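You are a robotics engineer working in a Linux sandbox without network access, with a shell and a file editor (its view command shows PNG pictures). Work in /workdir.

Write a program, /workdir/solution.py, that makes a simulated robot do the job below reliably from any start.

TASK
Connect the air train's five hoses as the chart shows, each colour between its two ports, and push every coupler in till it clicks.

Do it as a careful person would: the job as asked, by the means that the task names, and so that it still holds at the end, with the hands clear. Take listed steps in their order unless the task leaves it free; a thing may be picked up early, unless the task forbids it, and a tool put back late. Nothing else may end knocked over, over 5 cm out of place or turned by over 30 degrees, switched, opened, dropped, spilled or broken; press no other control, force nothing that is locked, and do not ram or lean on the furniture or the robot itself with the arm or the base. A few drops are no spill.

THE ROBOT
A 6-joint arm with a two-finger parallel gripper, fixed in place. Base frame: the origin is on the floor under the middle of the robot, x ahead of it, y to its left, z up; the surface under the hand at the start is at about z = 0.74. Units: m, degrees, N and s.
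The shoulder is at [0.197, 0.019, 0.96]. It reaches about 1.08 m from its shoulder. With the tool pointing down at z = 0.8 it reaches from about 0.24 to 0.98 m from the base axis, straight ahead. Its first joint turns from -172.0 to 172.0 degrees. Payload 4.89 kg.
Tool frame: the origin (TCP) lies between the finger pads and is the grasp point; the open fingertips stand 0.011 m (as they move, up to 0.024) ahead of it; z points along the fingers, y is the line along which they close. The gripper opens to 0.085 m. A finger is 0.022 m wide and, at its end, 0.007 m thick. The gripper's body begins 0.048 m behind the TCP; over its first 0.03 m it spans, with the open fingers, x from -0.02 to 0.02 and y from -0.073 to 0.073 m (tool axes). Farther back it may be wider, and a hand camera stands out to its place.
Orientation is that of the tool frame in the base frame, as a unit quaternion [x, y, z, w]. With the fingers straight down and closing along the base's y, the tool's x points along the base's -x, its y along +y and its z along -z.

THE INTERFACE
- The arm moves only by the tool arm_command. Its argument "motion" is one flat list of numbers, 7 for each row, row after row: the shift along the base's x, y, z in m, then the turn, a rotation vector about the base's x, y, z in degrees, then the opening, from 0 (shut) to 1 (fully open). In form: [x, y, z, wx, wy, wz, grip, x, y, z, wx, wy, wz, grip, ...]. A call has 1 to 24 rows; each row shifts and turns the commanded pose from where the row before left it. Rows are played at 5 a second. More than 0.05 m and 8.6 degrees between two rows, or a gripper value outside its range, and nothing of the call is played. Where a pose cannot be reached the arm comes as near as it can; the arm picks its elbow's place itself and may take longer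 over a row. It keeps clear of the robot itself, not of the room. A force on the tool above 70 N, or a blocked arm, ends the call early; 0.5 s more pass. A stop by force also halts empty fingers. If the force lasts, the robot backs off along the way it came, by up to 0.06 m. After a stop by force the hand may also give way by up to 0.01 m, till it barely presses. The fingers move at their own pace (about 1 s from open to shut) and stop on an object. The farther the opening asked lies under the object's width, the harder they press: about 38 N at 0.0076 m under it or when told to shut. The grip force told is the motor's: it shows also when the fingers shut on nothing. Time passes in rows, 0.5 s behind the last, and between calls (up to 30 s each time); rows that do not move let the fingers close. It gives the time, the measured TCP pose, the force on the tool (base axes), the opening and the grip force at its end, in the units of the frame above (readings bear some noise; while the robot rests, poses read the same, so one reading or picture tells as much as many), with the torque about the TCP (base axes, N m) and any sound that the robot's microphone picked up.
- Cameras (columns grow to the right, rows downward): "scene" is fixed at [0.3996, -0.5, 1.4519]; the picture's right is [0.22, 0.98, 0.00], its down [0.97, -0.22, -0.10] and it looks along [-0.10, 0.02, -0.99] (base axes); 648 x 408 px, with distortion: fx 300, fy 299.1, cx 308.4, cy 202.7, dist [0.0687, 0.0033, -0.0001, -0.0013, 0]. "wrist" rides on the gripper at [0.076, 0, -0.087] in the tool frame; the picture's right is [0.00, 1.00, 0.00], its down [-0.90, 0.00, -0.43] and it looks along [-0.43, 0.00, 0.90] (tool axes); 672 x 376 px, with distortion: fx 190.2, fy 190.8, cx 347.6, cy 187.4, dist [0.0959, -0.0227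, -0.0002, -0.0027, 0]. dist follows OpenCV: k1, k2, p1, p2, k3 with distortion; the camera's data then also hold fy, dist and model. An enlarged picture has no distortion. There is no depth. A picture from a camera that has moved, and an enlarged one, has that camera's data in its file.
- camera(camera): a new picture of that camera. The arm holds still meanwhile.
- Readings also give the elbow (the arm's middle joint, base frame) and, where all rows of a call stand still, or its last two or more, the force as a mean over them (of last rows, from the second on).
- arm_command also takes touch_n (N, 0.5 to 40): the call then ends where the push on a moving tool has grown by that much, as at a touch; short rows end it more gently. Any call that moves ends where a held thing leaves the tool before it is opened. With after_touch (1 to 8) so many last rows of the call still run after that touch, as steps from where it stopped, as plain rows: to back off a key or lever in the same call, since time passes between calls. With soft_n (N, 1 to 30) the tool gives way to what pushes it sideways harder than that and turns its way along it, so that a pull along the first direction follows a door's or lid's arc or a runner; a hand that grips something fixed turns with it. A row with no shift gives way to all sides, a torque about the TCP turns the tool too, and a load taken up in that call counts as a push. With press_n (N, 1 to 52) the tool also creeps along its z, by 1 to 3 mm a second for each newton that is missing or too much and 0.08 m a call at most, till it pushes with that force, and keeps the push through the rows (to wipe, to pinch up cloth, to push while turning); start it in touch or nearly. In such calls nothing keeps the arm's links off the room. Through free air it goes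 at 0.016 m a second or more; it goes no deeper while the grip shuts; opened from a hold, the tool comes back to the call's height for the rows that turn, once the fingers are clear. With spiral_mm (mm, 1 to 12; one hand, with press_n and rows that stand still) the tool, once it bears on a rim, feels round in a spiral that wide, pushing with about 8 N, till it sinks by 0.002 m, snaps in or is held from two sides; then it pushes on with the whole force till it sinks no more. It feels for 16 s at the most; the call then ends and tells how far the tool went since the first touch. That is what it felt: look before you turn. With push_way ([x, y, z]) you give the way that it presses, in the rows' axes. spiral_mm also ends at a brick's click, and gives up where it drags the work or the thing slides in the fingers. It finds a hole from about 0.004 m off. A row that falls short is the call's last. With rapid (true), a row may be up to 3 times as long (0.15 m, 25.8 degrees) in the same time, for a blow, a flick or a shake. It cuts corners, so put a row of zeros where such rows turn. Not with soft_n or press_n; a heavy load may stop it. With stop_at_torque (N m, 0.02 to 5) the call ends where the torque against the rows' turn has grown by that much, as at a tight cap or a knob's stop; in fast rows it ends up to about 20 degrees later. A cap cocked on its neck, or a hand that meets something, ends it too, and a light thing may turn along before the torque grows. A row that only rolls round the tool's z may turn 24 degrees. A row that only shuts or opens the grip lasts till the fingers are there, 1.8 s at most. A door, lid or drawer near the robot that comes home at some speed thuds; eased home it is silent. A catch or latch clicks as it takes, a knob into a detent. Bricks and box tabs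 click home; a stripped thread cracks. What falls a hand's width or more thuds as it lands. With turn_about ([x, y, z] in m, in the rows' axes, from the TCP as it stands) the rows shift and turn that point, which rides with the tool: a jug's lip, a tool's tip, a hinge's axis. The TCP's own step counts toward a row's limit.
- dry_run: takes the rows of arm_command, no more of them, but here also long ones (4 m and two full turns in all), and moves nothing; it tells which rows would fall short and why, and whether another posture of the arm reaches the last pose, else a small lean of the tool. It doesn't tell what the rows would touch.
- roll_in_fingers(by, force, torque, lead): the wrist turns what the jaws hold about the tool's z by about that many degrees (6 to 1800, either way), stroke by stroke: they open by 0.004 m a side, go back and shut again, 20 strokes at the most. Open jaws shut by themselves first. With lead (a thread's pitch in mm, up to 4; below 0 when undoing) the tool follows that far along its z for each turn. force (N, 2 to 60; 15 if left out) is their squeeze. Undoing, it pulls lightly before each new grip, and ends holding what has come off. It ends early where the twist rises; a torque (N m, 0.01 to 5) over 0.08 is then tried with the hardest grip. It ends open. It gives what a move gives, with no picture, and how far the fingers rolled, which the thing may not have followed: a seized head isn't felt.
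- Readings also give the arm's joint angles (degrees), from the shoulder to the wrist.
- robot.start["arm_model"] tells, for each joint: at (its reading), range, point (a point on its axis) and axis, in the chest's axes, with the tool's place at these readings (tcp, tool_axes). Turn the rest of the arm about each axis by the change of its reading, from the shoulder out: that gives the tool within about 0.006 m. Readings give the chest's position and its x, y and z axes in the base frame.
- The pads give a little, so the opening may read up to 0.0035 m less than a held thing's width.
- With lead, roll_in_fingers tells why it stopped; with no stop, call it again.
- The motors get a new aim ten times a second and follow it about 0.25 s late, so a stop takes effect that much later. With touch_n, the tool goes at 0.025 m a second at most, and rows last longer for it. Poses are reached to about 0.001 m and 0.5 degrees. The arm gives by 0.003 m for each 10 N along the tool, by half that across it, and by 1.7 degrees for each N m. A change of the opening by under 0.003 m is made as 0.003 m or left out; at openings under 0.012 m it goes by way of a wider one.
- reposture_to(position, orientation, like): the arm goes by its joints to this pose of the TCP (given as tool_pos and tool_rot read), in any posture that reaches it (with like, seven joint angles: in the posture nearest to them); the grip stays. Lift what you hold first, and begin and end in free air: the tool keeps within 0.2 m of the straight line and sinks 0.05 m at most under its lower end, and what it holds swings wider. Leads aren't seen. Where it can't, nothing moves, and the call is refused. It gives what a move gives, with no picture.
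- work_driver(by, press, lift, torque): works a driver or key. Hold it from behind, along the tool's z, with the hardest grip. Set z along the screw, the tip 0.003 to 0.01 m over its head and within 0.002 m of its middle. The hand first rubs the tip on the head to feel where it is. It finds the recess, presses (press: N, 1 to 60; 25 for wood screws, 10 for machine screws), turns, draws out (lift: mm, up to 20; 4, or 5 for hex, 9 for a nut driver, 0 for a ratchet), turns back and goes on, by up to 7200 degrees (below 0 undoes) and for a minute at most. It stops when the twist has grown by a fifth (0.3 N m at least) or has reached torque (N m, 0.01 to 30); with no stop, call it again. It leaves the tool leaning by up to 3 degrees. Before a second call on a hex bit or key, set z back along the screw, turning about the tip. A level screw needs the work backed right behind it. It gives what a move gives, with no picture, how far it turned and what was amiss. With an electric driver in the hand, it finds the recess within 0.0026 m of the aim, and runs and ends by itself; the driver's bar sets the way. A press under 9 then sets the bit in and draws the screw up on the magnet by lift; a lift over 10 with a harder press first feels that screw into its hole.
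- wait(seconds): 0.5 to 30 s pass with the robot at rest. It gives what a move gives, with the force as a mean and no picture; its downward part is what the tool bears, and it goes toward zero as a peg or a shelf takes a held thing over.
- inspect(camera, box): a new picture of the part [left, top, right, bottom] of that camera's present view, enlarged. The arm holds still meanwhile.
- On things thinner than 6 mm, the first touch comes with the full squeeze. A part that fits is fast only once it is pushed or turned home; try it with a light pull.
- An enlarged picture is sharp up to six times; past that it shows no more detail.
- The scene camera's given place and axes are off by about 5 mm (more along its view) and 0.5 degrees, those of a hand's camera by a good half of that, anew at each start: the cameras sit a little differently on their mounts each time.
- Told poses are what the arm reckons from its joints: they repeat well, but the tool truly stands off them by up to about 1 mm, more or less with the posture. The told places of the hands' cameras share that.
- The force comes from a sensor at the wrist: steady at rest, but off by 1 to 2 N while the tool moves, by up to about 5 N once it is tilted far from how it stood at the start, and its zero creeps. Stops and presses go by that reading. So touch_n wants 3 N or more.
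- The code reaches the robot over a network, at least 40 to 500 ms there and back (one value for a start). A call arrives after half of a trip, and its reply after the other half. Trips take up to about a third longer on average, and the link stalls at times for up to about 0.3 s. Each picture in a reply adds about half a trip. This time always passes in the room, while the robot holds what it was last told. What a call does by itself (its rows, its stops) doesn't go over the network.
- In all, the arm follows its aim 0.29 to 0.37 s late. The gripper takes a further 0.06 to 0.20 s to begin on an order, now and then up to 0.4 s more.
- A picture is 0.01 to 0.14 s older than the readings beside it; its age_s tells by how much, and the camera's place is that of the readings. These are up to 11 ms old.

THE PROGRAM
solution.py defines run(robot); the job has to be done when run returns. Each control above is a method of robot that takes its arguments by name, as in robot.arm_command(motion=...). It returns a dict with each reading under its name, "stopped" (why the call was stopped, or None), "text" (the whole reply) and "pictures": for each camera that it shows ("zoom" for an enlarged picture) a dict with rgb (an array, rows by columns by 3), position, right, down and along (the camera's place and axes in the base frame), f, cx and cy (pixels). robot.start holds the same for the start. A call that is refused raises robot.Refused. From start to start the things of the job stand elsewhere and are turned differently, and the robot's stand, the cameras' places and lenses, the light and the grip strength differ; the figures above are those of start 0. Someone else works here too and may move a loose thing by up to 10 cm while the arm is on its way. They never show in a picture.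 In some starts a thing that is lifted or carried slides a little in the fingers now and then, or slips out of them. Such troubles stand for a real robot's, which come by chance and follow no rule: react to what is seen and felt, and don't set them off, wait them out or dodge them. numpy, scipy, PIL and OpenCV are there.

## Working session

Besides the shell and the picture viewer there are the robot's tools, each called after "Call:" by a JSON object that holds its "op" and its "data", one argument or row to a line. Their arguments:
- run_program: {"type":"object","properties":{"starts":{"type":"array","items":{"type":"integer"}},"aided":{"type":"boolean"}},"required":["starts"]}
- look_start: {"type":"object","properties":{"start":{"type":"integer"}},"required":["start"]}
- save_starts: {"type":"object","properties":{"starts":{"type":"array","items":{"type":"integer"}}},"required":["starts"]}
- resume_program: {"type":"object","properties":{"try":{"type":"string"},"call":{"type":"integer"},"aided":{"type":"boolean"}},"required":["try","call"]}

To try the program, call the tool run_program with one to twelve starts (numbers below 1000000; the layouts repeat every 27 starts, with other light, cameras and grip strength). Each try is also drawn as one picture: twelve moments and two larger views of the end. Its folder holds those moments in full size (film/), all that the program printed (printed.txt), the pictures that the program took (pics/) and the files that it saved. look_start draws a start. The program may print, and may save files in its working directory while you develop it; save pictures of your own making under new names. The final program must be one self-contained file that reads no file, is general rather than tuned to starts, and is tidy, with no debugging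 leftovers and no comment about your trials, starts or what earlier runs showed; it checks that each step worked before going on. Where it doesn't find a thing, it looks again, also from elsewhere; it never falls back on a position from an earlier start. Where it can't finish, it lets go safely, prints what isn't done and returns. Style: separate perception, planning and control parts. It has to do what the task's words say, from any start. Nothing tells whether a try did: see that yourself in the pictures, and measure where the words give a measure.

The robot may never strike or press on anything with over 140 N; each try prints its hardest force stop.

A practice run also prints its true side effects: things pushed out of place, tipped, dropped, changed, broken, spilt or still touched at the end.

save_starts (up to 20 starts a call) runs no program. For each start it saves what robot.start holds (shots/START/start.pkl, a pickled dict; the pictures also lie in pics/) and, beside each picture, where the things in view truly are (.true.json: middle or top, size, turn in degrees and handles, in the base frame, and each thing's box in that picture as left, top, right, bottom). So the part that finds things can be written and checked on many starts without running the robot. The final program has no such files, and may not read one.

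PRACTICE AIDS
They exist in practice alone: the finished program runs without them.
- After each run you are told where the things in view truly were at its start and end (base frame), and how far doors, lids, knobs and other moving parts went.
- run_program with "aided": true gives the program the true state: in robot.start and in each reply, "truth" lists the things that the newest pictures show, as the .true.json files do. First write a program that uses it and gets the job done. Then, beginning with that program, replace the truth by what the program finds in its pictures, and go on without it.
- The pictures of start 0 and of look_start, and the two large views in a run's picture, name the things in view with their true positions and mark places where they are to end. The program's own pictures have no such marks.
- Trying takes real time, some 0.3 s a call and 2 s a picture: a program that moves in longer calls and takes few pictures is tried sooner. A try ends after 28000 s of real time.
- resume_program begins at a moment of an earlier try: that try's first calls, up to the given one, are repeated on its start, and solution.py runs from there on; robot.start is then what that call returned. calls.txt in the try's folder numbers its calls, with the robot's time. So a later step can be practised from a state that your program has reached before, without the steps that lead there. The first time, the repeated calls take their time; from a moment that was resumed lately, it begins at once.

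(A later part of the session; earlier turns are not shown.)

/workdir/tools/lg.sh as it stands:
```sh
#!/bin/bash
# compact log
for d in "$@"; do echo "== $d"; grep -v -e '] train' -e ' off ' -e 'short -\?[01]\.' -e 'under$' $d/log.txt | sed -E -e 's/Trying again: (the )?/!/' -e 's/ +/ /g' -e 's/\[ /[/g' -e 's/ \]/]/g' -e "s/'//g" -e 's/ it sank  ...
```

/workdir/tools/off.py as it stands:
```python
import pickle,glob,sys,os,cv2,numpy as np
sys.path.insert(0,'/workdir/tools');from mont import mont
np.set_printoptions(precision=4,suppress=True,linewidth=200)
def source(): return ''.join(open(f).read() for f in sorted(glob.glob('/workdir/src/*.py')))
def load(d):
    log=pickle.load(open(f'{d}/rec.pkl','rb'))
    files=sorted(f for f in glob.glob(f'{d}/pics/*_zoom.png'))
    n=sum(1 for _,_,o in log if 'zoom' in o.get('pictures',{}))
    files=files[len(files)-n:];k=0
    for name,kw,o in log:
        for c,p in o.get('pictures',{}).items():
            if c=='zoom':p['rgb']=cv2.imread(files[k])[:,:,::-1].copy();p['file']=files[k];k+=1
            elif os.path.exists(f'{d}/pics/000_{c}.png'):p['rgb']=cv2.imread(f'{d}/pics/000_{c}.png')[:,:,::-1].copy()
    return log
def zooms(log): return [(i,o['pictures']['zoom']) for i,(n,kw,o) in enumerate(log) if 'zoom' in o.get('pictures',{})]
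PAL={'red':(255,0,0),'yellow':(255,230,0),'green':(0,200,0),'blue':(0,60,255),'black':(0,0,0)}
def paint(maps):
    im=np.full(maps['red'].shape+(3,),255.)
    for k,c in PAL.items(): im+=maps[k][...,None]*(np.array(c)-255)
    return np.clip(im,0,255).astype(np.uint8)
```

```bash
cd /workdir; sed -n 291,540p src/50_job.py; cat tools/devwrap.py
```

```text
        """The remedies for this end, the most promising first; every third time the other way round."""
        colour = near.coupler.colour
        if self.anchor(colour) is not None:
            remedies = [self.begin_again] if near.lies_along_train() else [self.draw_clear, self.begin_again]
        elif near.tight_grasp() is None and near.lies_along_train():
            return [self.rake_out, self.tow_out, self.slide_out]
        elif any(set(CHART[upper]) <= self.plugged for upper in covered):
            remedies = [self.tow_out, self.draw_clear, self.slide_out]
        else:
            remedies = [self.draw_clear, self.tow_out, self.slide_out]
        self.remedies_tried[colour] += 1
        return remedies if self.remedies_tried[colour] % 3 else remedies[::-1]

    def let_go(self):
        """Open the fingers and rise. What they still hold in the air is set down first."""
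        arm = self.arm
        if arm.holding:
            upright = replace(arm.pose, tilt=min(arm.pose.tilt, 20.0))
            over = kept_off(upright.at_height(BENCH_Z + 0.05), self.train, 0.02, self.plugged)
            arm.move(over.at_height(arm.pose.position[2]),
                     over.at_height(min(BENCH_Z + 0.045, arm.pose.position[2])), step=0.02)
            arm.move(over.at_height(BENCH_Z + 0.028), step=0.004, touch_n=5.0)
        self.open_and_rise()

    def open_and_rise(self):
        self.arm.set_gap(0.026)
        self.arm.move(self.arm.pose.at_height(max(TRAVEL_Z, self.arm.pose.position[2])))

    # Plugging in

    def check_hold(self, gripped, port):
        """Measure how the coupler sits in the hand, which stands before this port."""
        if self.arm.gap < 2 * SLEEVE[2] - 0.003:
            raise Trouble(f"the {gripped.colour} coupler slipped out")
        view = self.arm.look(3.6, v=0.63)
        pose = self.arm.measured()
        fitted = fit_held(view, gripped.coupler(pose), (self.train.port(port), self.train.heading))
        seen = Hold.of(fitted, pose)
        print("   held", (seen.centre * 1e3).round(1), round(seen.level_tilt, 1), "was", (gripped.centre * 1e3).round(1), round(gripped.level_tilt, 1), round(fitted.score, 2))  # DEV
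        return seen if fitted.score > 0.33 else None

    def push_home(self, force):
        """Push the held coupler into the port before it. True where it snapped in."""
        mark = len(self.arm.sounds)
        self.arm.press_in(self.train.axes[:, 0], force, 0.005)
        print("   push", self.arm.sounds[mark:], (self.arm.reading.get("the tool went since the first touch", np.zeros(3)) @ self.train.axes * 1e3).round(1), self.arm.reading["stopped"][18:30] if self.arm.reading["stopped"] else None)  # DEV
        return self.arm.heard("snap", mark) and not self.arm.heard("pop", mark)

    def carry(self, hold, goal, height):
        """Lift the held end, take it to the goal and lower it there, without straining its hose."""
        arm, port = self.arm, self.anchor(hold.colour)

        def slack(pose):
            return pose if port is None else on_leash(pose, self.train.port(port))

        if not arm.move(slack(arm.pose.at_height(max(height, arm.pose.position[2]))), **GUARDED_LIFT):
            print("   rise stopped", round(arm.pose.position[2] - BENCH_Z, 3), arm.reading["stopped"])  # DEV
            if not arm.holding:
                raise Trouble(f"the {hold.colour} coupler slipped out")
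            height = max(arm.pose.position[2] - 0.05, LOW_CARRY_Z)
        descent = settling_way(goal) if height > LOW_CARRY_Z + 0.06 else [goal]
        way = route(arm.pose.at_height(height), descent[0], self.train, height)
        if not arm.move(*map(slack, way), *descent[1:], step=0.025, settle=1):
            raise Trouble(f"the {hold.colour} coupler didn't get where it should")

    def hoist_and_lay(self, hold, goal, port):
        """Lift a hose by the held end till it hangs free, and lay it out with that end at the goal."""
        arm = self.arm
        half_way = kept_off(arm.pose.at_height(HIGH_CARRY_Z), self.train, 0.03)
        turned = kept_off(replace(half_way, heading=self.train.heading), self.train, 0.03)
        aims = [aim for _, aim in landing_aims(self.bench, hold.colour, port, self.aims[hold.colour])]
        within_reach = (aim for aim in aims if arm.reaches(half_way, turned, *laying_way(aim, goal, self.train)[1:]))
        aim = next(within_reach, aims[0])
        print("   aim", self.train.local(aim)[:2], [a is aim for a in aims].index(True))  # DEV
        top, *way = laying_way(aim, goal, self.train)
        for poses, options in (([half_way], GUARDED_LIFT), (route(half_way, turned, self.train), {}),
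                               ([way[0], top], GUARDED_LIFT | {"settle": 5})):
            arm.move(*poses, **options)
            if arm.stopped:
                print("   hoist stopped", self.train.local(arm.pose.position), arm.force, arm.reading["stopped"][:50])  # DEV
                self.caught = hold.colour if arm.holding else None
                raise Trouble(f"the {hold.colour} hose " + ("is caught" if arm.holding else "slipped out"))
        self.aims[hold.colour].append(aim)
        if not arm.move(*way, step=0.02, settle=1):
            raise Trouble(f"the {hold.colour} coupler didn't get where it should")

    def plug(self, gripped, port, covered=False):
        """Carry the held coupler to its port and push it in, or else lay it down again."""
        arm, ahead = self.arm, self.train.axes[:, 0]

        def before(hold, distance, pitch=0.0):
            return hold.pose_for(self.train.port(port) - distance * ahead, NOSE[1], self.train.heading, pitch)

        if self.anchor(gripped.colour) is None:
            self.hoist_and_lay(gripped, before(gripped, 0.032), port)
        else:
            self.carry(gripped, before(gripped, 0.032), LOW_CARRY_Z if covered else HIGH_CARRY_Z)
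        for force, pitch in PUSHES:
            hold = self.check_hold(gripped, port)
            if hold is None or not hold.fit_to_push:
                break
            if arm.move(before(hold, 0.012, pitch), before(hold, 0.003, pitch), step=0.008) and self.push_home(force):
                self.plugged.add(port)
                self.open_and_rise()
                return
            arm.move(arm.pose.shifted(-0.02 * ahead), step=0.005)
            arm.move(before(gripped, 0.032), settle=1)
        spot = setting_spot(self.bench, gripped.colour, port)
        down = gripped.pose_for(spot.centre, 0.0, spot.heading)
        self.carry(gripped, kept_off(down.shifted(0.02 * UP), self.train, 0.02), LOW_CARRY_Z)
        raise Trouble(f"the {gripped.colour} coupler didn't go into {port}")

    def grip_in_port(self, port):
        """Grip the sleeve of the coupler in this port. Gives the hold, or None."""
        arm, ahead = self.arm, self.train.axes[:, 0]
        level = Coupler(COLOUR_OF[port], np.append(self.train.middle, BENCH_Z + SLEEVE[2]), self.train.heading)
        hold = Hold.of(level, pinch_pose(level.at(-0.004), self.train.heading, GRASP_TILT))
        pose = hold.pose_for(self.train.port(port), SLEEVE[1], self.train.heading)
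        arm.grip = 0.028 / FULL_OPENING
        self.go(pose.shifted(0.03 * UP - 0.008 * ahead))
        if not arm.move(pose, step=0.004, touch_n=5.0):
            return None
        arm.set_gap(0.0)
        return hold if arm.holding else None

    def reseat(self, port):
        """Push home a coupler that sits loosely in its port."""
        if self.grip_in_port(port):
            self.push_home(PUSHES[0][0])
        self.open_and_rise()

    def lay_anew(self, port):
        """Draw the coupler out of this port by its sleeve and lay its hose out afresh."""
        print("anew", COLOUR_OF[port], port)  # DEV
        hold = self.grip_in_port(port)
        if hold is None or not self.arm.move(self.arm.pose.shifted(-0.04 * self.train.axes[:, 0]),
                                             step=0.004, touch_n=20.0):
            self.open_and_rise()
            self.check_ports([port])
            raise Trouble(f"the coupler in {port} couldn't be taken out")
        self.plugged.discard(port)
        self.sounds_checked = len(self.arm.sounds)
        self.plug(hold, port)

    def check_ports(self, ports):
        """Look at these ports, and keep as plugged only those whose couplers are home."""
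        self.sounds_checked = len(self.arm.sounds)
        for port in sorted(ports, key=PORTS.get):
            for turn, play in PORT_CHECKS:
                state = port_state(self.view_port(port, turn), self.train, port, COLOUR_OF[port], play)
                if state == "partly in":
                    self.reseat(port)
                elif state != "unclear":
                    break
            if state in ("home", "partly in"):
                self.plugged.add(port)
            elif state == "empty":
                self.plugged.discard(port)

    def view_port(self, port, turn):
        mouth = self.train.port(port)
        heading = self.train.heading + turn
        self.go(Pose(mouth - 0.022 * direction(heading), heading, GRASP_TILT).at_height(TRAVEL_Z + 0.01), settle=1)
        return self.arm.look_at(mouth - 0.015 * self.train.axes[:, 0], 4.0)

    # The whole job

    def connect(self, coupler, port):
        """Bring one end into its port, or else to a place where it can be taken."""
        far = Surroundings(self.bench, coupler, self.plugged)
        covered = lying_over(self.bench, coupler, HOSE_LENGTH - 0.15)
        near = self.examine(coupler)
        caught, self.caught = self.caught == coupler.colour, None
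        hold = None if caught else self.take(near, insist=self.attempts[coupler.colour] % 4 == 0)
        if hold is None:
            if any(remedy(far, near) for remedy in self.remedies(near, covered)):
                return
            hold = self.take(near, insist=True)
        if hold is None:
            raise Trouble(f"there is no room to take the {coupler.colour} hose")
        print("   under", *covered)  # DEV
        self.plug(hold, port, bool(covered))
        self.attempts[coupler.colour] = self.remedies_tried[coupler.colour] = 0

    def uncover(self):
        """Slide a hose whose couplers are both hidden. False where there is none, or no room to."""
        buried = [colour for colour in CHART if self.anchor(colour) is None]
        if buried:
            self.survey()
        return any(self.slide(colour, []) for colour in buried)

    def next_step(self):
        """Survey the bench and work on one end. False where there is nothing to work on."""
        begun = [port for port in self.plugged if not set(CHART[COLOUR_OF[port]]) <= self.plugged]
        wanted = {COLOUR_OF[port] for port in begun if self.attempts[COLOUR_OF[port]] < 6}
        for left, ahead in SURVEY_PLACES:
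            loose = self.survey(left, ahead)
            if loose and wanted <= set(loose):
                break
        hidden = [port for port in begun if COLOUR_OF[port] not in loose and (COLOUR_OF[port] in wanted or not loose)]
        if not loose and not hidden:
            return self.uncover()
        coupler, port = (None, hidden[0]) if hidden else choose_end(self.bench, loose, self.plugged, self.attempts)
        self.attempts[COLOUR_OF[port]] += 1
        if self.attempts[COLOUR_OF[port]] % 4 == 1:
            self.failed_pinches.clear()
        if hidden:
            self.lay_anew(port)
        else:
            print("end", coupler.colour, port, self.train.local(coupler.centre)[:2].round(3), round(wrapped(coupler.heading - self.train.heading)), round(coupler.score, 2), "".join(c[0] * len(v) if c != "black" else "k" * len(v) for c, v in loose.items()))  # DEV
            self.connect(coupler, port)
        return True

    def work(self):
        """Go on till a look at all the ports shows every coupler home, or no end is left to be seen."""
        self.locate_train()
        idle_rounds = 0
        for _ in range(MOST_ROUNDS):
            try:
                if len(self.plugged) == len(PORTS) or idle_rounds:
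                    self.false_sightings.clear()
                    self.check_ports(PORTS)
                elif self.arm.heard("pop", self.sounds_checked):
                    self.check_ports(self.plugged)
                if len(self.plugged) == len(PORTS) or idle_rounds == 2:
                    return
                idle_rounds = 0 if self.next_step() else idle_rounds + 1
            except Trouble as trouble:
                print(f"Trying again: {trouble}.")
                idle_rounds = 0
                self.let_go()

    def withdraw(self):
        self.let_go()
        if self.train is not None:
            rest = Pose(self.train.place(-0.2, 0.0, BENCH_Z + 0.28), self.train.heading)
            self.arm.move(*route(self.arm.pose, rest, self.train, TRAVEL_Z))


def run(robot):
    job = Job(robot)
    try:
        job.work()
    except (Trouble, robot.Refused) as trouble:
        print(f"Stopped: {trouble}.")
    job.withdraw()
    undone = [f"{COLOUR_OF[port]} to {port}" for port in PORTS if port not in job.plugged]
    print("Not done: " + ", ".join(undone) + "." if undone else "All five hoses are connected and clicked home.")

# ---- development wrapper (not part of the final program)
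import pickle as _pk, sys as _sys, traceback as _tb, time as _time
class _Rec:
    def __init__(s,r):
        if 'wrist' not in (r.start.get('pictures') or {}): r.start['pictures']=r.camera(camera='wrist')['pictures']
        s.r=r;s.start=r.start;s.Refused=r.Refused;s.log=[('start',{},s.strip(r.start))]
    @staticmethod
    def strip(o):
        o=dict(o)
        if o.get('pictures'):o['pictures']={c:{k:v for k,v in p.items() if k!='rgb'} for c,p in o['pictures'].items()}
        return o
    def __getattr__(s,n):
        def f(**kw):
            o=getattr(s.r,n)(**kw);s.log.append((n,kw,s.strip(o)));return o
        return f
_run=run
def run(robot):
    global print
    r=_Rec(robot);out=open('log.txt','w');_p=__builtins__['print'] if isinstance(__builtins__,dict) else __builtins__.print
    def print(*a):_p(f'[{len(r.log)-1}]',*a,file=out,flush=True)
    np.set_printoptions(precision=4,suppress=True,linewidth=200)
    t=_time.process_time()
    try:_run(r)
    except Exception:
        _tb.print_exc(file=out);_p(_tb.format_exc()[-400:])
    finally:
        print('cpu',round(_time.process_time()-t,1));out.close();_pk.dump(r.log,open('rec.pkl','wb'));_p(''.join(open('log.txt').readlines()[-2:])[-200:].strip())
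```

Call:
{"op": "run_program", "data": {
  "starts": [454700,637092,940573,54006,826612,443382,94458,280250,203024,660568,832694,439018]
}}

```text
start 454700: the program ran to its end; ended at 815 s after 274 calls; force stops 0; side effects: none; picture: runs/035_start454700/film.png
truly, at the start (base frame, m): red hose middle [0.533, -0.367, 0.746]; red coupler middle [0.477, -0.519, 0.747], turned -13.0 degrees; red coupler middle [0.553, -0.527, 0.747], turned -1.0 degrees; blue hose middle [0.186, -0.622, 0.744]; blue coupler middle [0.269, -0.481, 0.747], turned -40.0 degrees; blue coupler middle [0.284, -0.505, 0.747], turned 155.0 degrees; green hose middle [0.574, -0.32, 0.748]; green coupler middle [0.457, -0.43, 0.747], turned 131.0 degrees; green coupler middle [0.515, -0.458, 0.748], turned 145.0 degrees; yellow hose middle [0.255, -0.545, 0.749]; yellow coupler middle [0.382, -0.466, 0.748], turned -15.0 degrees; yellow coupler middle [0.406, -0.49, 0.748], turned -86.0 degrees; black hose middle [0.589, -0.256, 0.747]; black coupler middle [0.427, -0.28, 0.747], turned 107.0 degrees; black coupler middle [0.449, -0.328, 0.748], turned -16.0 degrees
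truly, at the end (base frame, m): red hose middle [0.41, -0.476, 0.762]; red coupler middle [0.582, -0.512, 0.782], turned -134.0 degrees; red coupler middle [0.429, -0.664, 0.782], turned 45.0 degrees; blue hose middle [0.46, -0.473, 0.762]; blue coupler middle [0.684, -0.41, 0.782], turned -148.0 degrees; blue coupler middle [0.396, -0.698, 0.782], turned -138.0 degrees; green hose middle [0.428, -0.525, 0.767]; green coupler middle [0.345, -0.749, 0.782], turned 44.0 degrees; green coupler middle [0.65, -0.444, 0.782], turned -137.0 degrees; yellow hose middle [0.315, -0.582, 0.761]; yellow coupler middle [0.311, -0.783, 0.782], turned -126.0 degrees; yellow coupler middle [0.514, -0.58, 0.782], turned -130.0 degrees; black hose middle [0.53, -0.391, 0.766]; black coupler middle [0.481, -0.613, 0.782], turned 48.0 degrees; black coupler middle [0.751, -0.342, 0.782], turned 43.0 degrees
[274] All five hoses are connected and clicked home.
[274] cpu 41.0

start 637092: the program ran to its end; ended at 826 s after 280 calls; force stops 0; side effects: none; picture: runs/035_start637092/film.png
truly, at the start (base frame, m): red hose middle [0.571, -0.2, 0.745]; red coupler middle [0.456, -0.31, 0.747], turned -43.0 degrees; red coupler middle [0.47, -0.318, 0.747], turned -44.0 degrees; blue hose middle [0.256, -0.474, 0.744]; blue coupler middle [0.301, -0.321, 0.747], turned -24.0 degrees; blue coupler middle [0.339, -0.338, 0.747], turned 156.0 degrees; green hose middle [0.613, -0.241, 0.745]; green coupler middle [0.519, -0.371, 0.747], turned -29.0 degrees; green coupler middle [0.552, -0.386, 0.747], turned -31.0 degrees; yellow hose middle [0.283, -0.606, 0.744]; yellow coupler middle [0.412, -0.512, 0.747], turned -63.0 degrees; yellow coupler middle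 [0.432, -0.549, 0.747], turned 120.0 degrees; black hose middle [0.591, -0.045, 0.744]; black coupler middle [0.484, -0.163, 0.747], turned 146.0 degrees; black coupler middle [0.519, -0.187, 0.747], turned -35.0 degrees
truly, at the end (base frame, m): red hose middle [0.435, -0.377, 0.761]; red coupler middle [0.465, -0.558, 0.782], turned 36.0 degrees; red coupler middle [0.617, -0.406, 0.781], turned -123.0 degrees; blue hose middle [0.494, -0.367, 0.769]; blue coupler middle [0.719, -0.304, 0.782], turned 47.0 degrees; blue coupler middle [0.431, -0.592, 0.782], turned -121.0 degrees; green hose middle [0.458, -0.415, 0.764]; green coupler middle [0.38, -0.643, 0.782], turned -132.0 degrees; green coupler middle [0.685, -0.338, 0.782], turned 36.0 degrees; yellow hose middle [0.348, -0.478, 0.759]; yellow coupler middle [0.549, -0.474, 0.782], turned 48.0 degrees; yellow coupler middle [0.346, -0.677, 0.782], turned -138.0 degrees; black hose middle [0.567, -0.288, 0.758]; black coupler middle [0.516, -0.507, 0.782], turned -131.0 degrees; black coupler middle [0.787, -0.236, 0.782], turned -125.0 degrees
[280] All five hoses are connected and clicked home.
[280] cpu 39.9

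start 940573: the program ran to its end; ended at 1034 s after 407 calls; force stops 0; side effects: none; picture: runs/035_start940573/film.png
truly, at the start (base frame, m): red hose middle [0.604, -0.12, 0.744]; red coupler middle [0.551, -0.27, 0.747], turned 177.0 degrees; red coupler middle [0.592, -0.279, 0.747], turned -15.0 degrees; blue hose middle [0.286, -0.584, 0.744]; blue coupler middle [0.323, -0.428, 0.747], turned -21.0 degrees; blue coupler middle [0.362, -0.443, 0.747], turned 160.0 degrees; green hose middle [0.708, -0.249, 0.744]; green coupler middle [0.634, -0.39, 0.747], turned 160.0 degrees; green coupler middle [0.673, -0.404, 0.747], turned -21.0 degrees; yellow hose middle [0.305, -0.776, 0.744]; yellow coupler middle [0.366, -0.632, 0.747], turned 159.0 degrees; yellow coupler middle [0.404, -0.65, 0.747], turned 160.0 degrees; black hose middle [0.619, -0.254, 0.748]; black coupler middle [0.467, -0.289, 0.747], turned 109.0 degrees; black coupler middle [0.48, -0.329, 0.747], turned 110.0 degrees
truly, at the end (base frame, m): red hose middle [0.436, -0.446, 0.763]; red coupler middle [0.465, -0.629, 0.782], turned 45.0 degrees; red coupler middle [0.618, -0.476, 0.782], turned 44.0 degrees; blue hose middle [0.495, -0.438, 0.765]; blue coupler middle [0.719, -0.374, 0.782], turned -139.0 degrees; blue coupler middle [0.431, -0.663, 0.782], turned -136.0 degrees; green hose middle [0.458, -0.486, 0.766]; green coupler middle [0.38, -0.714, 0.782], turned -133.0 degrees; green coupler middle [0.685, -0.408, 0.782], turned -129.0 degrees; yellow hose middle [0.351, -0.542, 0.759]; yellow coupler middle [0.55, -0.544, 0.782], turned 64.0 degrees; yellow coupler middle [0.346, -0.748, 0.782], turned -139.0 degrees; black hose middle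 [0.563, -0.356, 0.76]; black coupler middle [0.516, -0.578, 0.782], turned -120.0 degrees; black coupler middle [0.787, -0.307, 0.782], turned -132.0 degrees
[407] All five hoses are connected and clicked home.
[407] cpu 57.8

start 54006: the program ran to its end; ended at 703 s after 255 calls; force stops 0; side effects: none; picture: runs/035_start54006/film.png
truly, at the start (base frame, m): red hose middle [0.619, -0.435, 0.76]; red coupler middle [0.472, -0.481, 0.747], turned -72.0 degrees; red coupler middle [0.485, -0.521, 0.747], turned -73.0 degrees; blue hose middle [0.131, -0.483, 0.73]; blue coupler middle [0.285, -0.44, 0.748], turned 92.0 degrees; blue coupler middle [0.285, -0.484, 0.748], turned 91.0 degrees; green hose middle [0.721, -0.322, 0.744]; green coupler middle [0.57, -0.371, 0.747], turned 116.0 degrees; green coupler middle [0.588, -0.409, 0.747], turned -65.0 degrees; yellow hose middle [0.241, -0.519, 0.744]; yellow coupler middle [0.373, -0.43, 0.747], turned -63.0 degrees; yellow coupler middle [0.391, -0.467, 0.747], turned 120.0 degrees; black hose middle [0.643, -0.195, 0.744]; black coupler middle [0.487, -0.23, 0.747], turned 111.0 degrees; black coupler middle [0.502, -0.269, 0.747], turned -70.0 degrees
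truly, at the end (base frame, m): red hose middle [0.443, -0.466, 0.777]; red coupler middle [0.43, -0.664, 0.782], turned 50.0 degrees; red coupler middle [0.582, -0.512, 0.782], turned 44.0 degrees; blue hose middle [0.46, -0.474, 0.764]; blue coupler middle [0.684, -0.41, 0.782], turned 44.0 degrees; blue coupler middle [0.396, -0.698, 0.782], turned -143.0 degrees; green hose middle [0.423, -0.521, 0.768]; green coupler middle [0.345, -0.749, 0.782], turned 44.0 degrees; green coupler middle [0.65, -0.444, 0.782], turned -138.0 degrees; yellow hose middle [0.315, -0.582, 0.759]; yellow coupler middle [0.514, -0.58, 0.782], turned -137.0 degrees; yellow coupler middle [0.311, -0.783, 0.782], turned -139.0 degrees; black hose middle [0.524, -0.396, 0.77]; black coupler middle [0.481, -0.613, 0.782], turned 44.0 degrees; black coupler middle [0.752, -0.342, 0.782], turned -133.0 degrees
[255] All five hoses are connected and clicked home.
[255] cpu 33.1

start 826612: the program ran to its end; ended at 690 s after 255 calls; force stops 0; side effects: none; picture: runs/035_start826612/film.png
truly, at the start (base frame, m): red hose middle [0.529, -0.318, 0.744]; red coupler middle [0.432, -0.444, 0.747], turned 150.0 degrees; red coupler middle [0.468, -0.466, 0.747], turned -28.0 degrees; blue hose middle [0.224, -0.656, 0.744]; blue coupler middle [0.284, -0.508, 0.747], turned -30.0 degrees; blue coupler middle [0.32, -0.529, 0.747], turned 151.0 degrees; green hose middle [0.666, -0.413, 0.744]; green coupler middle [0.52, -0.478, 0.747], turned 122.0 degrees; green coupler middle [0.542, -0.514, 0.747], turned -58.0 degrees; yellow hose middle [0.378, -0.771, 0.778]; yellow coupler middle [0.408, -0.625, 0.747], turned 158.0 degrees; yellow coupler middle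 [0.447, -0.64, 0.747], turned 161.0 degrees; black hose middle [0.58, -0.237, 0.746]; black coupler middle [0.436, -0.314, 0.747], turned 119.0 degrees; black coupler middle [0.493, -0.376, 0.748], turned 12.0 degrees
truly, at the end (base frame, m): red hose middle [0.436, -0.518, 0.76]; red coupler middle [0.465, -0.7, 0.782], turned 41.0 degrees; red coupler middle [0.618, -0.547, 0.782], turned -133.0 degrees; blue hose middle [0.494, -0.508, 0.768]; blue coupler middle [0.719, -0.445, 0.782], turned 49.0 degrees; blue coupler middle [0.431, -0.733, 0.782], turned -136.0 degrees; green hose middle [0.458, -0.557, 0.765]; green coupler middle [0.38, -0.784, 0.782], turned -134.0 degrees; green coupler middle [0.685, -0.479, 0.782], turned -134.0 degrees; yellow hose middle [0.343, -0.62, 0.765]; yellow coupler middle [0.55, -0.615, 0.782], turned 47.0 degrees; yellow coupler middle [0.346, -0.818, 0.782], turned -137.0 degrees; black hose middle [0.567, -0.429, 0.759]; black coupler middle [0.516, -0.649, 0.782], turned -134.0 degrees; black coupler middle [0.787, -0.377, 0.782], turned -134.0 degrees
[255] All five hoses are connected and clicked home.
[255] cpu 33.7

start 443382: the program ran to its end; ended at 997 s after 402 calls; force stops 0; side effects: none; picture: runs/035_start443382/film.png
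truly, at the start (base frame, m): red hose middle [0.541, -0.257, 0.744]; red coupler middle [0.454, -0.391, 0.747], turned -30.0 degrees; red coupler middle [0.492, -0.408, 0.747], turned 155.0 degrees; blue hose middle [0.322, -0.434, 0.744]; blue coupler middle [0.33, -0.274, 0.747], turned -11.0 degrees; blue coupler middle [0.372, -0.282, 0.747], turned 170.0 degrees; green hose middle [0.674, -0.181, 0.744]; green coupler middle [0.546, -0.276, 0.748], turned 44.0 degrees; green coupler middle [0.575, -0.305, 0.747], turned -46.0 degrees; yellow hose middle [0.272, -0.587, 0.745]; yellow coupler middle [0.368, -0.462, 0.748], turned 9.0 degrees; yellow coupler middle [0.407, -0.497, 0.747], turned -53.0 degrees; black hose middle [0.532, -0.104, 0.744]; black coupler middle [0.432, -0.229, 0.747], turned 149.0 degrees; black coupler middle [0.468, -0.25, 0.747], turned -32.0 degrees
truly, at the end (base frame, m): red hose middle [0.4, -0.342, 0.762]; red coupler middle [0.43, -0.523, 0.782], turned 44.0 degrees; red coupler middle [0.582, -0.37, 0.782], turned -135.0 degrees; blue hose middle [0.46, -0.332, 0.761]; blue coupler middle [0.684, -0.268, 0.782], turned 47.0 degrees; blue coupler middle [0.396, -0.557, 0.782], turned 47.0 degrees; green hose middle [0.424, -0.38, 0.763]; green coupler middle [0.345, -0.608, 0.782], turned 43.0 degrees; green coupler middle [0.65, -0.302, 0.782], turned -114.0 degrees; yellow hose middle [0.313, -0.443, 0.757]; yellow coupler middle [0.514, -0.438, 0.782], turned -137.0 degrees; yellow coupler middle [0.311, -0.642, 0.782], turned -135.0 degrees; black hose middle [0.533, -0.248, 0.766]; black coupler middle [0.481, -0.472, 0.782], turned -138.0 degrees; black coupler middle [0.751, -0.2, 0.782], turned -143.0 degrees
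[402] All five hoses are connected and clicked home.
[402] cpu 54.6

start 94458: the program ran to its end; ended at 814 s after 290 calls; force stops 0; side effects: none; picture: runs/035_start94458/film.png
truly, at the start (base frame, m): red hose middle [0.61, -0.237, 0.746]; red coupler middle [0.492, -0.309, 0.747], turned 103.0 degrees; red coupler middle [0.498, -0.351, 0.748], turned 37.0 degrees; blue hose middle [0.232, -0.348, 0.742]; blue coupler middle [0.363, -0.256, 0.747], turned 115.0 degrees; blue coupler middle [0.382, -0.294, 0.747], turned 117.0 degrees; green hose middle [0.603, -0.278, 0.744]; green coupler middle [0.521, -0.415, 0.747], turned 158.0 degrees; green coupler middle [0.56, -0.431, 0.747], turned -24.0 degrees; yellow hose middle [0.323, -0.537, 0.744]; yellow coupler middle [0.468, -0.47, 0.747], turned -75.0 degrees; yellow coupler middle [0.48, -0.511, 0.747], turned 108.0 degrees; black hose middle [0.616, -0.002, 0.743]; black coupler middle [0.525, -0.132, 0.747], turned -28.0 degrees; black coupler middle [0.562, -0.152, 0.747], turned -27.0 degrees
truly, at the end (base frame, m): red hose middle [0.447, -0.388, 0.805]; red coupler middle [0.465, -0.558, 0.782], turned -129.0 degrees; red coupler middle [0.617, -0.406, 0.782], turned 112.0 degrees; blue hose middle [0.496, -0.368, 0.759]; blue coupler middle [0.719, -0.304, 0.782], turned 52.0 degrees; blue coupler middle [0.431, -0.592, 0.782], turned 46.0 degrees; green hose middle [0.457, -0.414, 0.767]; green coupler middle [0.38, -0.643, 0.782], turned -135.0 degrees; green coupler middle [0.685, -0.338, 0.782], turned -132.0 degrees; yellow hose middle [0.349, -0.477, 0.76]; yellow coupler middle [0.55, -0.474, 0.782], turned 31.0 degrees; yellow coupler middle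 [0.346, -0.677, 0.782], turned 38.0 degrees; black hose middle [0.566, -0.286, 0.76]; black coupler middle [0.516, -0.507, 0.782], turned -113.0 degrees; black coupler middle [0.787, -0.236, 0.782], turned -131.0 degrees
[290] All five hoses are connected and clicked home.
[290] cpu 43.0

start 280250: the program ran to its end; ended at 747 s after 283 calls; force stops 0; side effects: none; picture: runs/035_start280250/film.png
truly, at the start (base frame, m): red hose middle [0.717, -0.37, 0.744]; red coupler middle [0.572, -0.435, 0.747], turned -63.0 degrees; red coupler middle [0.594, -0.471, 0.747], turned -56.0 degrees; blue hose middle [0.348, -0.469, 0.743]; blue coupler middle [0.471, -0.368, 0.747], turned 122.0 degrees; blue coupler middle [0.493, -0.404, 0.747], turned 122.0 degrees; green hose middle [0.865, -0.345, 0.762]; green coupler middle [0.733, -0.411, 0.747], turned 113.0 degrees; green coupler middle [0.743, -0.443, 0.747], turned -73.0 degrees; yellow hose middle [0.408, -0.636, 0.744]; yellow coupler middle [0.559, -0.586, 0.747], turned -82.0 degrees; yellow coupler middle [0.567, -0.628, 0.747], turned 102.0 degrees; black hose middle [0.616, -0.159, 0.738]; black coupler middle [0.556, -0.306, 0.748], turned -8.0 degrees; black coupler middle [0.596, -0.316, 0.747], turned -14.0 degrees
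truly, at the end (base frame, m): red hose middle [0.542, -0.482, 0.763]; red coupler middle [0.571, -0.664, 0.782], turned -134.0 degrees; red coupler middle [0.724, -0.512, 0.782], turned -136.0 degrees; blue hose middle [0.601, -0.474, 0.76]; blue coupler middle [0.825, -0.41, 0.782], turned 178.0 degrees; blue coupler middle [0.537, -0.698, 0.782], turned 47.0 degrees; green hose middle [0.56, -0.522, 0.764]; green coupler middle [0.486, -0.749, 0.782], turned -138.0 degrees; green coupler middle [0.791, -0.444, 0.782], turned -133.0 degrees; yellow hose middle [0.456, -0.582, 0.758]; yellow coupler middle [0.656, -0.58, 0.782], turned -133.0 degrees; yellow coupler middle [0.452, -0.783, 0.782], turned 136.0 degrees; black hose middle [0.673, -0.393, 0.761]; black coupler middle [0.622, -0.613, 0.782], turned 41.0 degrees; black coupler middle [0.893, -0.342, 0.782], turned 43.0 degrees
[283] All five hoses are connected and clicked home.
[283] cpu 40.6

start 203024: the program ran to its end; ended at 723 s after 251 calls; force stops 0; side effects: none; picture: runs/035_start203024/film.png
truly, at the start (base frame, m): red hose middle [0.712, -0.364, 0.744]; red coupler middle [0.553, -0.362, 0.747], turned -85.0 degrees; red coupler middle [0.558, -0.404, 0.747], turned 98.0 degrees; blue hose middle [0.236, -0.526, 0.743]; blue coupler middle [0.367, -0.434, 0.747], turned -64.0 degrees; blue coupler middle [0.386, -0.472, 0.747], turned 118.0 degrees; green hose middle [0.601, -0.344, 0.75]; green coupler middle [0.522, -0.479, 0.748], turned -9.0 degrees; green coupler middle [0.56, -0.496, 0.747], turned -24.0 degrees; yellow hose middle [0.212, -0.721, 0.744]; yellow coupler middle [0.353, -0.648, 0.747], turned -72.0 degrees; yellow coupler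 middle [0.367, -0.687, 0.747], turned 111.0 degrees; black hose middle [0.611, -0.294, 0.744]; black coupler middle [0.458, -0.338, 0.747], turned 114.0 degrees; black coupler middle [0.475, -0.376, 0.747], turned -67.0 degrees
truly, at the end (base frame, m): red hose middle [0.399, -0.555, 0.761]; red coupler middle [0.43, -0.735, 0.782], turned -127.0 degrees; red coupler middle [0.582, -0.582, 0.782], turned -135.0 degrees; blue hose middle [0.459, -0.545, 0.76]; blue coupler middle [0.684, -0.481, 0.782], turned 50.0 degrees; blue coupler middle [0.396, -0.769, 0.782], turned 49.0 degrees; green hose middle [0.419, -0.59, 0.766]; green coupler middle [0.345, -0.82, 0.782], turned 41.0 degrees; green coupler middle [0.65, -0.515, 0.782], turned -119.0 degrees; yellow hose middle [0.314, -0.654, 0.759]; yellow coupler middle [0.514, -0.65, 0.782], turned 45.0 degrees; yellow coupler middle [0.311, -0.854, 0.782], turned 47.0 degrees; black hose middle [0.53, -0.464, 0.764]; black coupler middle [0.481, -0.684, 0.782], turned -134.0 degrees; black coupler middle [0.752, -0.413, 0.782], turned -134.0 degrees
[251] All five hoses are connected and clicked home.
[251] cpu 37.3

start 660568: the program ran to its end; ended at 859 s after 303 calls; force stops 0; side effects: none; picture: runs/035_start660568/film.png
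truly, at the start (base frame, m): red hose middle [0.708, -0.34, 0.744]; red coupler middle [0.546, -0.354, 0.747], turned 103.0 degrees; red coupler middle [0.562, -0.4, 0.747], turned 107.0 degrees; blue hose middle [0.383, -0.475, 0.744]; blue coupler middle [0.434, -0.325, 0.747], turned -27.0 degrees; blue coupler middle [0.472, -0.343, 0.747], turned 154.0 degrees; green hose middle [0.703, -0.42, 0.745]; green coupler middle [0.569, -0.504, 0.747], turned 131.0 degrees; green coupler middle [0.587, -0.529, 0.747], turned 125.0 degrees; yellow hose middle [0.414, -0.708, 0.744]; yellow coupler middle [0.443, -0.555, 0.747], turned -25.0 degrees; yellow coupler middle [0.484, -0.562, 0.747], turned 174.0 degrees; black hose middle [0.694, -0.241, 0.744]; black coupler middle [0.536, -0.257, 0.747], turned 104.0 degrees; black coupler middle [0.545, -0.297, 0.747], turned -77.0 degrees
truly, at the end (base frame, m): red hose middle [0.505, -0.449, 0.761]; red coupler middle [0.536, -0.629, 0.782], turned 42.0 degrees; red coupler middle [0.688, -0.476, 0.782], turned -133.0 degrees; blue hose middle [0.566, -0.438, 0.763]; blue coupler middle [0.79, -0.375, 0.782], turned -141.0 degrees; blue coupler middle [0.502, -0.663, 0.782], turned -139.0 degrees; green hose middle [0.53, -0.487, 0.761]; green coupler middle [0.451, -0.714, 0.782], turned -137.0 degrees; green coupler middle [0.756, -0.409, 0.782], turned -131.0 degrees; yellow hose middle [0.425, -0.543, 0.759]; yellow coupler middle [0.62, -0.544, 0.782], turned 50.0 degrees; yellow coupler middle [0.417, -0.748, 0.782], turned -137.0 degrees; black hose middle [0.636, -0.358, 0.763]; black coupler middle [0.587, -0.578, 0.782], turned -134.0 degrees; black coupler middle [0.858, -0.307, 0.782], turned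 -135.0 degrees
[303] All five hoses are connected and clicked home.
[303] cpu 48.5

start 832694: the program ran to its end; ended at 1424 s after 575 calls; force stops 0; side effects: none; picture: runs/035_start832694/film.png
truly, at the start (base frame, m): red hose middle [0.629, -0.25, 0.746]; red coupler middle [0.577, -0.401, 0.747], turned -12.0 degrees; red coupler middle [0.613, -0.407, 0.747], turned -7.0 degrees; blue hose middle [0.407, -0.418, 0.744]; blue coupler middle [0.442, -0.262, 0.747], turned -21.0 degrees; blue coupler middle [0.481, -0.277, 0.747], turned 160.0 degrees; green hose middle [0.863, -0.172, 0.745]; green coupler middle [0.757, -0.288, 0.748], turned 111.0 degrees; green coupler middle [0.768, -0.3, 0.747], turned -43.0 degrees; yellow hose middle [0.466, -0.596, 0.744]; yellow coupler middle [0.535, -0.456, 0.747], turned -53.0 degrees; yellow coupler middle [0.573, -0.475, 0.747], turned 157.0 degrees; black hose middle [0.716, -0.224, 0.745]; black coupler middle [0.558, -0.266, 0.748], turned -21.0 degrees; black coupler middle [0.591, -0.318, 0.753], turned -170.0 degrees
truly, at the end (base frame, m): red hose middle [0.506, -0.377, 0.765]; red coupler middle [0.688, -0.405, 0.782], turned 41.0 degrees; red coupler middle [0.536, -0.558, 0.782], turned 49.0 degrees; blue hose middle [0.565, -0.367, 0.764]; blue coupler middle [0.79, -0.304, 0.782], turned -175.0 degrees; blue coupler middle [0.502, -0.592, 0.782], turned -141.0 degrees; green hose middle [0.528, -0.416, 0.763]; green coupler middle [0.451, -0.643, 0.782], turned -135.0 degrees; green coupler middle [0.756, -0.338, 0.782], turned -133.0 degrees; yellow hose middle [0.423, -0.474, 0.758]; yellow coupler middle [0.62, -0.474, 0.782], turned 69.0 degrees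; yellow coupler middle [0.417, -0.677, 0.782], turned -139.0 degrees; black hose middle [0.642, -0.282, 0.766]; black coupler middle [0.587, -0.507, 0.782], turned 17.0 degrees; black coupler middle [0.857, -0.235, 0.782], turned -147.0 degrees
[575] All five hoses are connected and clicked home.
[575] cpu 70.7

start 439018: the program ran to its end; ended at 990 s after 383 calls; force stops 0; side effects: none; picture: runs/035_start439018/film.png
truly, at the start (base frame, m): red hose middle [0.609, -0.395, 0.744]; red coupler middle [0.48, -0.488, 0.747], turned -48.0 degrees; red coupler middle [0.509, -0.519, 0.747], turned 135.0 degrees; blue hose middle [0.273, -0.655, 0.744]; blue coupler middle [0.372, -0.53, 0.747], turned -46.0 degrees; blue coupler middle [0.401, -0.56, 0.747], turned 135.0 degrees; green hose middle [0.642, -0.571, 0.744]; green coupler middle [0.507, -0.634, 0.747], turned 106.0 degrees; green coupler middle [0.518, -0.675, 0.747], turned -76.0 degrees; yellow hose middle [0.296, -0.803, 0.744]; yellow coupler middle [0.428, -0.713, 0.747], turned -65.0 degrees; yellow coupler middle [0.446, -0.751, 0.747], turned 118.0 degrees; black hose middle [0.581, -0.198, 0.739]; black coupler middle [0.513, -0.343, 0.748], turned -12.0 degrees; black coupler middle [0.553, -0.355, 0.747], turned -17.0 degrees
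truly, at the end (base frame, m): red hose middle [0.433, -0.591, 0.763]; red coupler middle [0.465, -0.77, 0.782], turned 44.0 degrees; red coupler middle [0.618, -0.617, 0.782], turned -140.0 degrees; blue hose middle [0.488, -0.586, 0.764]; blue coupler middle [0.719, -0.516, 0.782], turned 46.0 degrees; blue coupler middle [0.431, -0.804, 0.782], turned 55.0 degrees; green hose middle [0.457, -0.628, 0.765]; green coupler middle [0.38, -0.855, 0.782], turned 42.0 degrees; green coupler middle [0.685, -0.55, 0.782], turned 44.0 degrees; yellow hose middle [0.351, -0.687, 0.759]; yellow coupler middle [0.55, -0.686, 0.782], turned 42.0 degrees; yellow coupler middle [0.346, -0.889, 0.782], turned -137.0 degrees; black hose middle [0.563, -0.499, 0.759]; black coupler middle [0.516, -0.719, 0.782], turned 36.0 degrees; black coupler middle [0.787, -0.448, 0.782], turned 44.0 degrees
[383] All five hoses are connected and clicked home.
[383] cpu 54.6
```

```bash
cd /workdir; n=$(ls runs | tail -1 | cut -c1-3); tools/lg2.sh runs/${n}_* | grep -E '==|!|anew|slide|fell|off|port' | cut -c1-220; cat tools/lg2.sh
```

```text
== runs/035_start203024
== runs/035_start280250
[210] red pump out [-0.11 0.21] -90 0.99 rr | slide [-0.17 0.46] -117 0.1 | hose 3 [-0.17 0.46]
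== runs/035_start439018
[142] green flowmeter out [-0.18 -0.15] 38 0.96 rrbbg | tight 0.77++++ | h -17.3 19.0 0.52 | !green coupler didnt go into flowmeter out.
[251] red drier in [-0.19 0.06] -90 0.93 rr | tight 0.78+++ | under black | aim [-0.26 0.10] 0 | hoist stopped [-0.19 0.06 0.86] [1.3 -3.2 -2.4] stopped in row 12: the force on the tool changed b | !red hose is caught.
== runs/035_start443382
[15] yellow oil trap in [-0.09 -0.16] 90 0.99 rrbbggyykk | direct 0.86+ | aim [-0.19 -0.26] 0 | fell short [0.25 -0.5 1.34] 45 | h -1.7 15.8 0.91 | OK
[57] green cylinder in [-0.1 0.10] -90 0.96 rrbbggkk | tight 0.82+++++ | !fingers came down on something.
[89] green cylinder in [-0.09 0.10] -90 0.96 rrbbggkk | draw to [-0.27 0.09] -126 | hose 13 [-0.09 0.18]++ | gap 0.0 | !fingers closed on the wrong thing.
[190] anew blue drier out | aim [-0.24 0.04] 0 | h -4.7 12.9 0.64 | OK
[300] red pump out [-0.08 0.25] -75 0.96 rr | direct 0.83 | under black | aim [-0.18 -0.16] 0 | hoist stopped [-0.08 0.25 0.90] [0.8 -1.7 -2.3] stopped in row 15: the force on the tool changed b | !red hose is caught.
[314] red drier in [-0.16 0.23] -90 0.97 rr | slide [-0.12 0.48] -75 0.1 | hose 3 [-0.12 0.48]
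== runs/035_start454700
[238] red drier in [-0.19 -0.19] -53 0.92 r | direct 0.84 | h -3.1 12.7 0.68 | OK | port pump out -2.0 0.75
== runs/035_start54006
== runs/035_start637092
== runs/035_start660568
[53] yellow oil trap in [-0.10 -0.19] 120 0.75 rrbbyykk | no room | draw to [-0.21 -0.31] 159 | no room | tight 0.45 | gap 0.00 | !fingers closed on the wrong thing.
[68] yellow oil trap in [-0.12 -0.17] 127 0.85 rrbbyykk | no room | draw to [-0.24 -0.29] 166 | no room | tight 0.8++ | under green | aim [-0.26 -0.29] 0 | hoist stopped [-0.12 -0.17 0.86] [-0.6 -0.8 -2.9] stopped in row
[96] yellow cylinder out [-0.08 -0.14] 120 0.97 rrbbyykk | slide [-0.08 -0.15] 105 0.1 | hose 3 [-0.08 -0.15] | gap 0.01 | !fingers closed on the wrong thing.
== runs/035_start826612
== runs/035_start832694
[62] green cylinder in [-0.11 0.19] -90 0.98 rrbbggkk | direct 0.84+++++ | !fingers came down on something.
[220] red drier in [-0.11 -0.03] -38 0.88 rr | tight 0.68+++ | under blue green black | aim [-0.26 0.10] 0 | hoist stopped [-0.11 -0.02 0.86] [1.3 -1.8 -2.7] stopped in row 11: the force on the tool changed b | !red hose
[282] red drier in [-0.09 0.26] -53 0.96 rr | tight 0.55 | aim [-0.24 0.09] 0 | hoist stopped [-0.09 0.25 0.90] [-0.4 -1.8 -2.4] stopped in row 16: the force on the tool changed b | !red hose is caught.
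[296] red drier in [-0.09 0.24] -60 0.9 rr | slide [-0.21 0.38] -63 0.08 | hose 3 [-0.21 0.38]
[311] red drier in [-0.04 0.19] -38 0.89 rr | draw to [-0.24 0.12] -86 | hose 4 [-0.07 0.22]++ | gap 0.0 | !fingers closed on the wrong thing.
[348] red pump out [-0.09 0.26] -75 0.93 rr | tight 0.84++ | under black | aim [-0.18 -0.16] 0 | hoist stopped [-0.09 0.26 0.88] [0.4 -1. -1.5] stopped in row 13: the force on the tool changed b | !red hose is caught.
[372] red pump out [-0.09 0.26] -75 0.99 rr | slide [-0.13 0.43] -75 0.1 | hose 3 [-0.13 0.43]
[403] red drier in [-0.06 0.27] -60 0.96 rr | draw to [-0.19 0.24] -90 | hose 8 [-0.09 0.32]+++++ | !fingers came down on something.
[435] red pump out [-0.13 0.25] -90 0.95 rr | tight 0.51+ | under black | aim [-0.18 -0.16] 0 | hoist stopped [-0.12 0.25 0.83] [2.8 -1.3 -1.4] stopped in row 9: the force on the tool changed by | !red hose is caught.
[454] red pump out [-0.13 0.24] -90 0.96 rr | slide [-0.13 0.47] -87 0.1 | hose 3 [-0.12 0.47]
[485] red pump out [-0.13 0.25] -98 0.88 rr | tight 0.75+ | under black | aim [-0.18 -0.16] 0 | hoist stopped [-0.13 0.25 0.81] [4. -2.1 -1.] stopped in row 7: the force on the tool changed by | !red hose is caught.
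== runs/035_start940573
[88] yellow cylinder out [-0.31 -0.01] -173 0.67 rrbbggy | direct 0.62 | gap 0.00 | !fingers closed on the wrong thing.
[101] yellow cylinder out [-0.31 -0.01] -173 0.69 rrbbggy | sliding 0.62 0.03 | gap 0.00 | !fingers closed on the wrong thing.
[118] yellow cylinder out [-0.31 -0.01] -173 0.71 rrbbggy | sliding 0.62 0.04 | gap 0.00 | !fingers closed on the wrong thing.
[134] yellow cylinder out [-0.31 -0.01] -173 0.69 rrbbggy | sliding 0.62 0.06 | gap 0.00 | !fingers closed on the wrong thing.
[184] anew yellow oil trap in | aim [-0.10 -0.18] 0 | h -3.6 16.9 0.91 | OK
[292] blue drier out [-0.18 -0.24] 97 0.64 rrbb | !no blue coupler lies where one seemed to.
== runs/035_start94458
[181] green cylinder in [-0.07 0.00] -75 0.89 gg | direct 0.82 | under red black blue | aim [-0.28 -0.01] 0 | hoist stopped [-0.07 0.00 1.02] [-1.7 -2.9 -8.] stopped in row 4: the force on the tool changed by | !green ho
#!/bin/bash
# only the rounds that weren't plain
/workdir/tools/lg.sh "$@" | grep -v -E '^\[[0-9]+\] [a-z ]+ \[[^]]*\] -?[0-9]+ [0-9.]+ [a-z]+ \| direct [0-9.]+( \| under [a-z ]+)?( \| aim \[[^]]*\] [0-9.]+)? \| h [-0-9. ]+ \| OK( \| All five.*)?$' | grep -v '^$' | sed -E 's/ \| short [-0-9.]+ \| spread [-0-9.]+/+/g; s/ \| All five.*//; s/; the commanded pose is now the measured one//' | cut -c1-260
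```

```bash
cd /workdir; tools/lg.sh runs/035_start832694 | cut -c1-330; cat tools/ortho.py | head -30
```

```text
== runs/035_start832694

[15] yellow oil trap in [-0.08 -0.08] 105 0.96 rrbbggyykk | direct 0.88 | aim [-0.24 -0.28] 0 | h -3.6 15.6 0.92 | OK
[37] yellow cylinder out [-0.27 -0.26] -83 0.98 rrbbggykk | direct 0.88 | h -3.1 16.2 0.92 | OK
[53] green cylinder in [-0.04 0.19] -83 0.92 rrbbggkk | rake [-0.04 0.26] | short 2.1
[62] green cylinder in [-0.11 0.19] -90 0.98 rrbbggkk | direct 0.84 | short 3.6 | spread -3.5 | short 4.1 | spread -3.8 | short 3.8 | spread -3.6 | short 5.1 | spread -3.7 | short 4.0 | spread -3.6 | !fingers came down on something.
[94] green flowmeter out [-0.02 0.19] -83 0.92 rrbbggkk | rake [-0.02 0.27]
[103] green cylinder in [-0.11 0.2] -90 0.95 rrbbggkk | sliding 0.85 0.04 | aim [-0.10 -0.12] 0 | h -8.6 17.3 0.61 | OK
[130] green flowmeter out [-0.13 -0.10] 37 0.95 rrbbgkk | direct 0.8 | h -1.6 17.0 0.62 | OK
[147] black gas counter in [-0.14 0.09] -113 0.92 rrbbkk | tight 0.87 | aim [-0.24 0.04] 0 | h -8.3 12.9 0.78 | OK
[168] black oil trap out [-0.26 0.05] -83 0.89 rrbbk | tight 0.88 | h -7.1 6.4 0.84 | OK
[183] blue flowmeter in [-0.28 -0.01] 112 0.97 rrbb | direct 0.78 | under yellow | aim [-0.21 -0.03] 0 | h -4.9 12.3 0.66 | OK
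[204] blue drier out [-0.23 -0.03] -68 0.92 rrb | direct 0.77 | h -2.9 16.6 0.64 | OK
[220] red drier in [-0.11 -0.03] -38 0.88 rr | tight 0.68 | short 14.6 | spread 9.3 | short 12.9 | spread 11.1 | short 3.7 | spread -2.8 | under blue green black | aim [-0.26 0.10] 0 | hoist stopped [-0.11 -0.02 0.86] [1.3 -1.8 -2.7] stopped in row 11: the force on the tool changed b | !red hose is caught.
[249] red drier in [-0.08 0.02] -15 0.98 rr | hose 61 [-0.32 0.11] | tow [-0.22 0.29 0.77]
[266] red drier in [-0.12 0.07] -83 0.79 rr | hose 61 [-0.20 0.29] | tow [-0.20 0.47 0.77]
[282] red drier in [-0.09 0.26] -53 0.96 rr | tight 0.55 | aim [-0.24 0.09] 0 | hoist stopped [-0.09 0.25 0.90] [-0.4 -1.8 -2.4] stopped in row 16: the force on the tool changed b | !red hose is caught.
[296] red drier in [-0.09 0.24] -60 0.9 rr | slide [-0.21 0.38] -63 0.08 | hose 3 [-0.21 0.38]
[311] red drier in [-0.04 0.19] -38 0.89 rr | draw to [-0.24 0.12] -86 | hose 4 [-0.07 0.22] | short 5.7 | spread 3.0 | short 10.9 | spread 8.0 | gap 0.0 | !fingers closed on the wrong thing.
[332] red pump out [-0.06 0.17] -53 0.82 rr | hose 61 [-0.17 0.39] | tow [-0.17 0.5 0.77]
[348] red pump out [-0.09 0.26] -75 0.93 rr | tight 0.84 | short 13.3 | spread 11.6 | short 5.8 | spread 2.5 | under black | aim [-0.18 -0.16] 0 | hoist stopped [-0.09 0.26 0.88] [0.4 -1. -1.5] stopped in row 13: the force on the tool changed b | !red hose is caught.
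[372] red pump out [-0.09 0.26] -75 0.99 rr | slide [-0.13 0.43] -75 0.1 | hose 3 [-0.13 0.43]
[387] red pump out [-0.05 0.16] -75 0.8 rr | hose 61 [-0.17 0.39] | tow [-0.17 0.5 0.77]
[403] red drier in [-0.06 0.27] -60 0.96 rr | draw to [-0.19 0.24] -90 | hose 8 [-0.09 0.32] | short 5.3 | spread 1.4 | short 5.9 | spread 3.0 | short 5.4 | spread -2.4 | short 4.8 | spread -0.4 | short 5.0 | spread -1.2 | !fingers came down on something.
[435] red pump out [-0.13 0.25] -90 0.95 rr | tight 0.51 | short 9.9 | spread 1.6 | under black | aim [-0.18 -0.16] 0 | hoist stopped [-0.12 0.25 0.83] [2.8 -1.3 -1.4] stopped in row 9: the force on the tool changed by | !red hose is caught.
[454] red pump out [-0.13 0.24] -90 0.96 rr | slide [-0.13 0.47] -87 0.1 | hose 3 [-0.12 0.47]
[469] red pump out [-0.12 0.14] -90 0.73 rr | hose 61 [-0.17 0.4] | tow [-0.17 0.5 0.77]
[485] red pump out [-0.13 0.25] -98 0.88 rr | tight 0.75 | short 9.0 | spread 2.7 | under black | aim [-0.18 -0.16] 0 | hoist stopped [-0.13 0.25 0.81] [4. -2.1 -1.] stopped in row 7: the force on the tool changed by | !red hose is caught.
[504] red drier in [-0.09 0.26] -75 0.97 rr | draw to [-0.19 0.24] -99 | hose 4 [-0.10 0.29]
[517] red drier in [-0.19 0.25] -98 0.92 rr | direct 0.84 | short 2.2 | aim [-0.24 0.09] 0 | h -2.3 9.2 0.72 | OK
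[538] red pump out [-0.25 0.07] 82 0.98 r | direct 0.83 | h -2.9 10.6 0.69 | OK | All five hoses are connected and clicked home. | cpu 70.7
# usage: ortho.py run call out.png a0 a1 l0 l1 [cell] : ortho picture of the survey that ends at this call
import sys,re;sys.path.insert(0,'/workdir/tools')
from off import *
exec(source())
def setup(d):
    log=load(d);t=open(f'{d}/log.txt').read()
    m=re.search(r'middle=array\(\[(.*?)\]\), heading=np.float64\((.*?)\)\) \[(.*?)\]',t)
    return log,Train(np.array(eval(m[1])),float(m[2])),np.array(m[3].split(),float),t
def ortho(vs,train,a0,a1,l0,l1,cell):
    a,l=np.meshgrid(np.arange(a1,a0,-cell),np.arange(l1,l0,-cell),indexing='ij')
    P=train.place(0,0,0)+np.stack([a,l,a*0+0.746],-1)@train.axes.T
    im=np.zeros(a.shape+(3,),np.uint8)
    for v in vs[::-1]:
        s=v.shows(P);im[s]=v.sample(v.picture['rgb'],P)[s]
    return np.ascontiguousarray(im[:,:,::-1])
if __name__=='__main__':
    log,train,mount,t=setup(sys.argv[1]);i=int(sys.argv[2])
    vs=[View(log[k][2]['pictures']['zoom'],mount) for k in (i-1,i) if 'zoom' in log[k][2].get('pictures',{})]
    cv2.imwrite(sys.argv[3],ortho(vs,train,*map(float,sys.argv[4:8]),float(sys.argv[8]) if len(sys.argv)>8 else 0.0005))
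```

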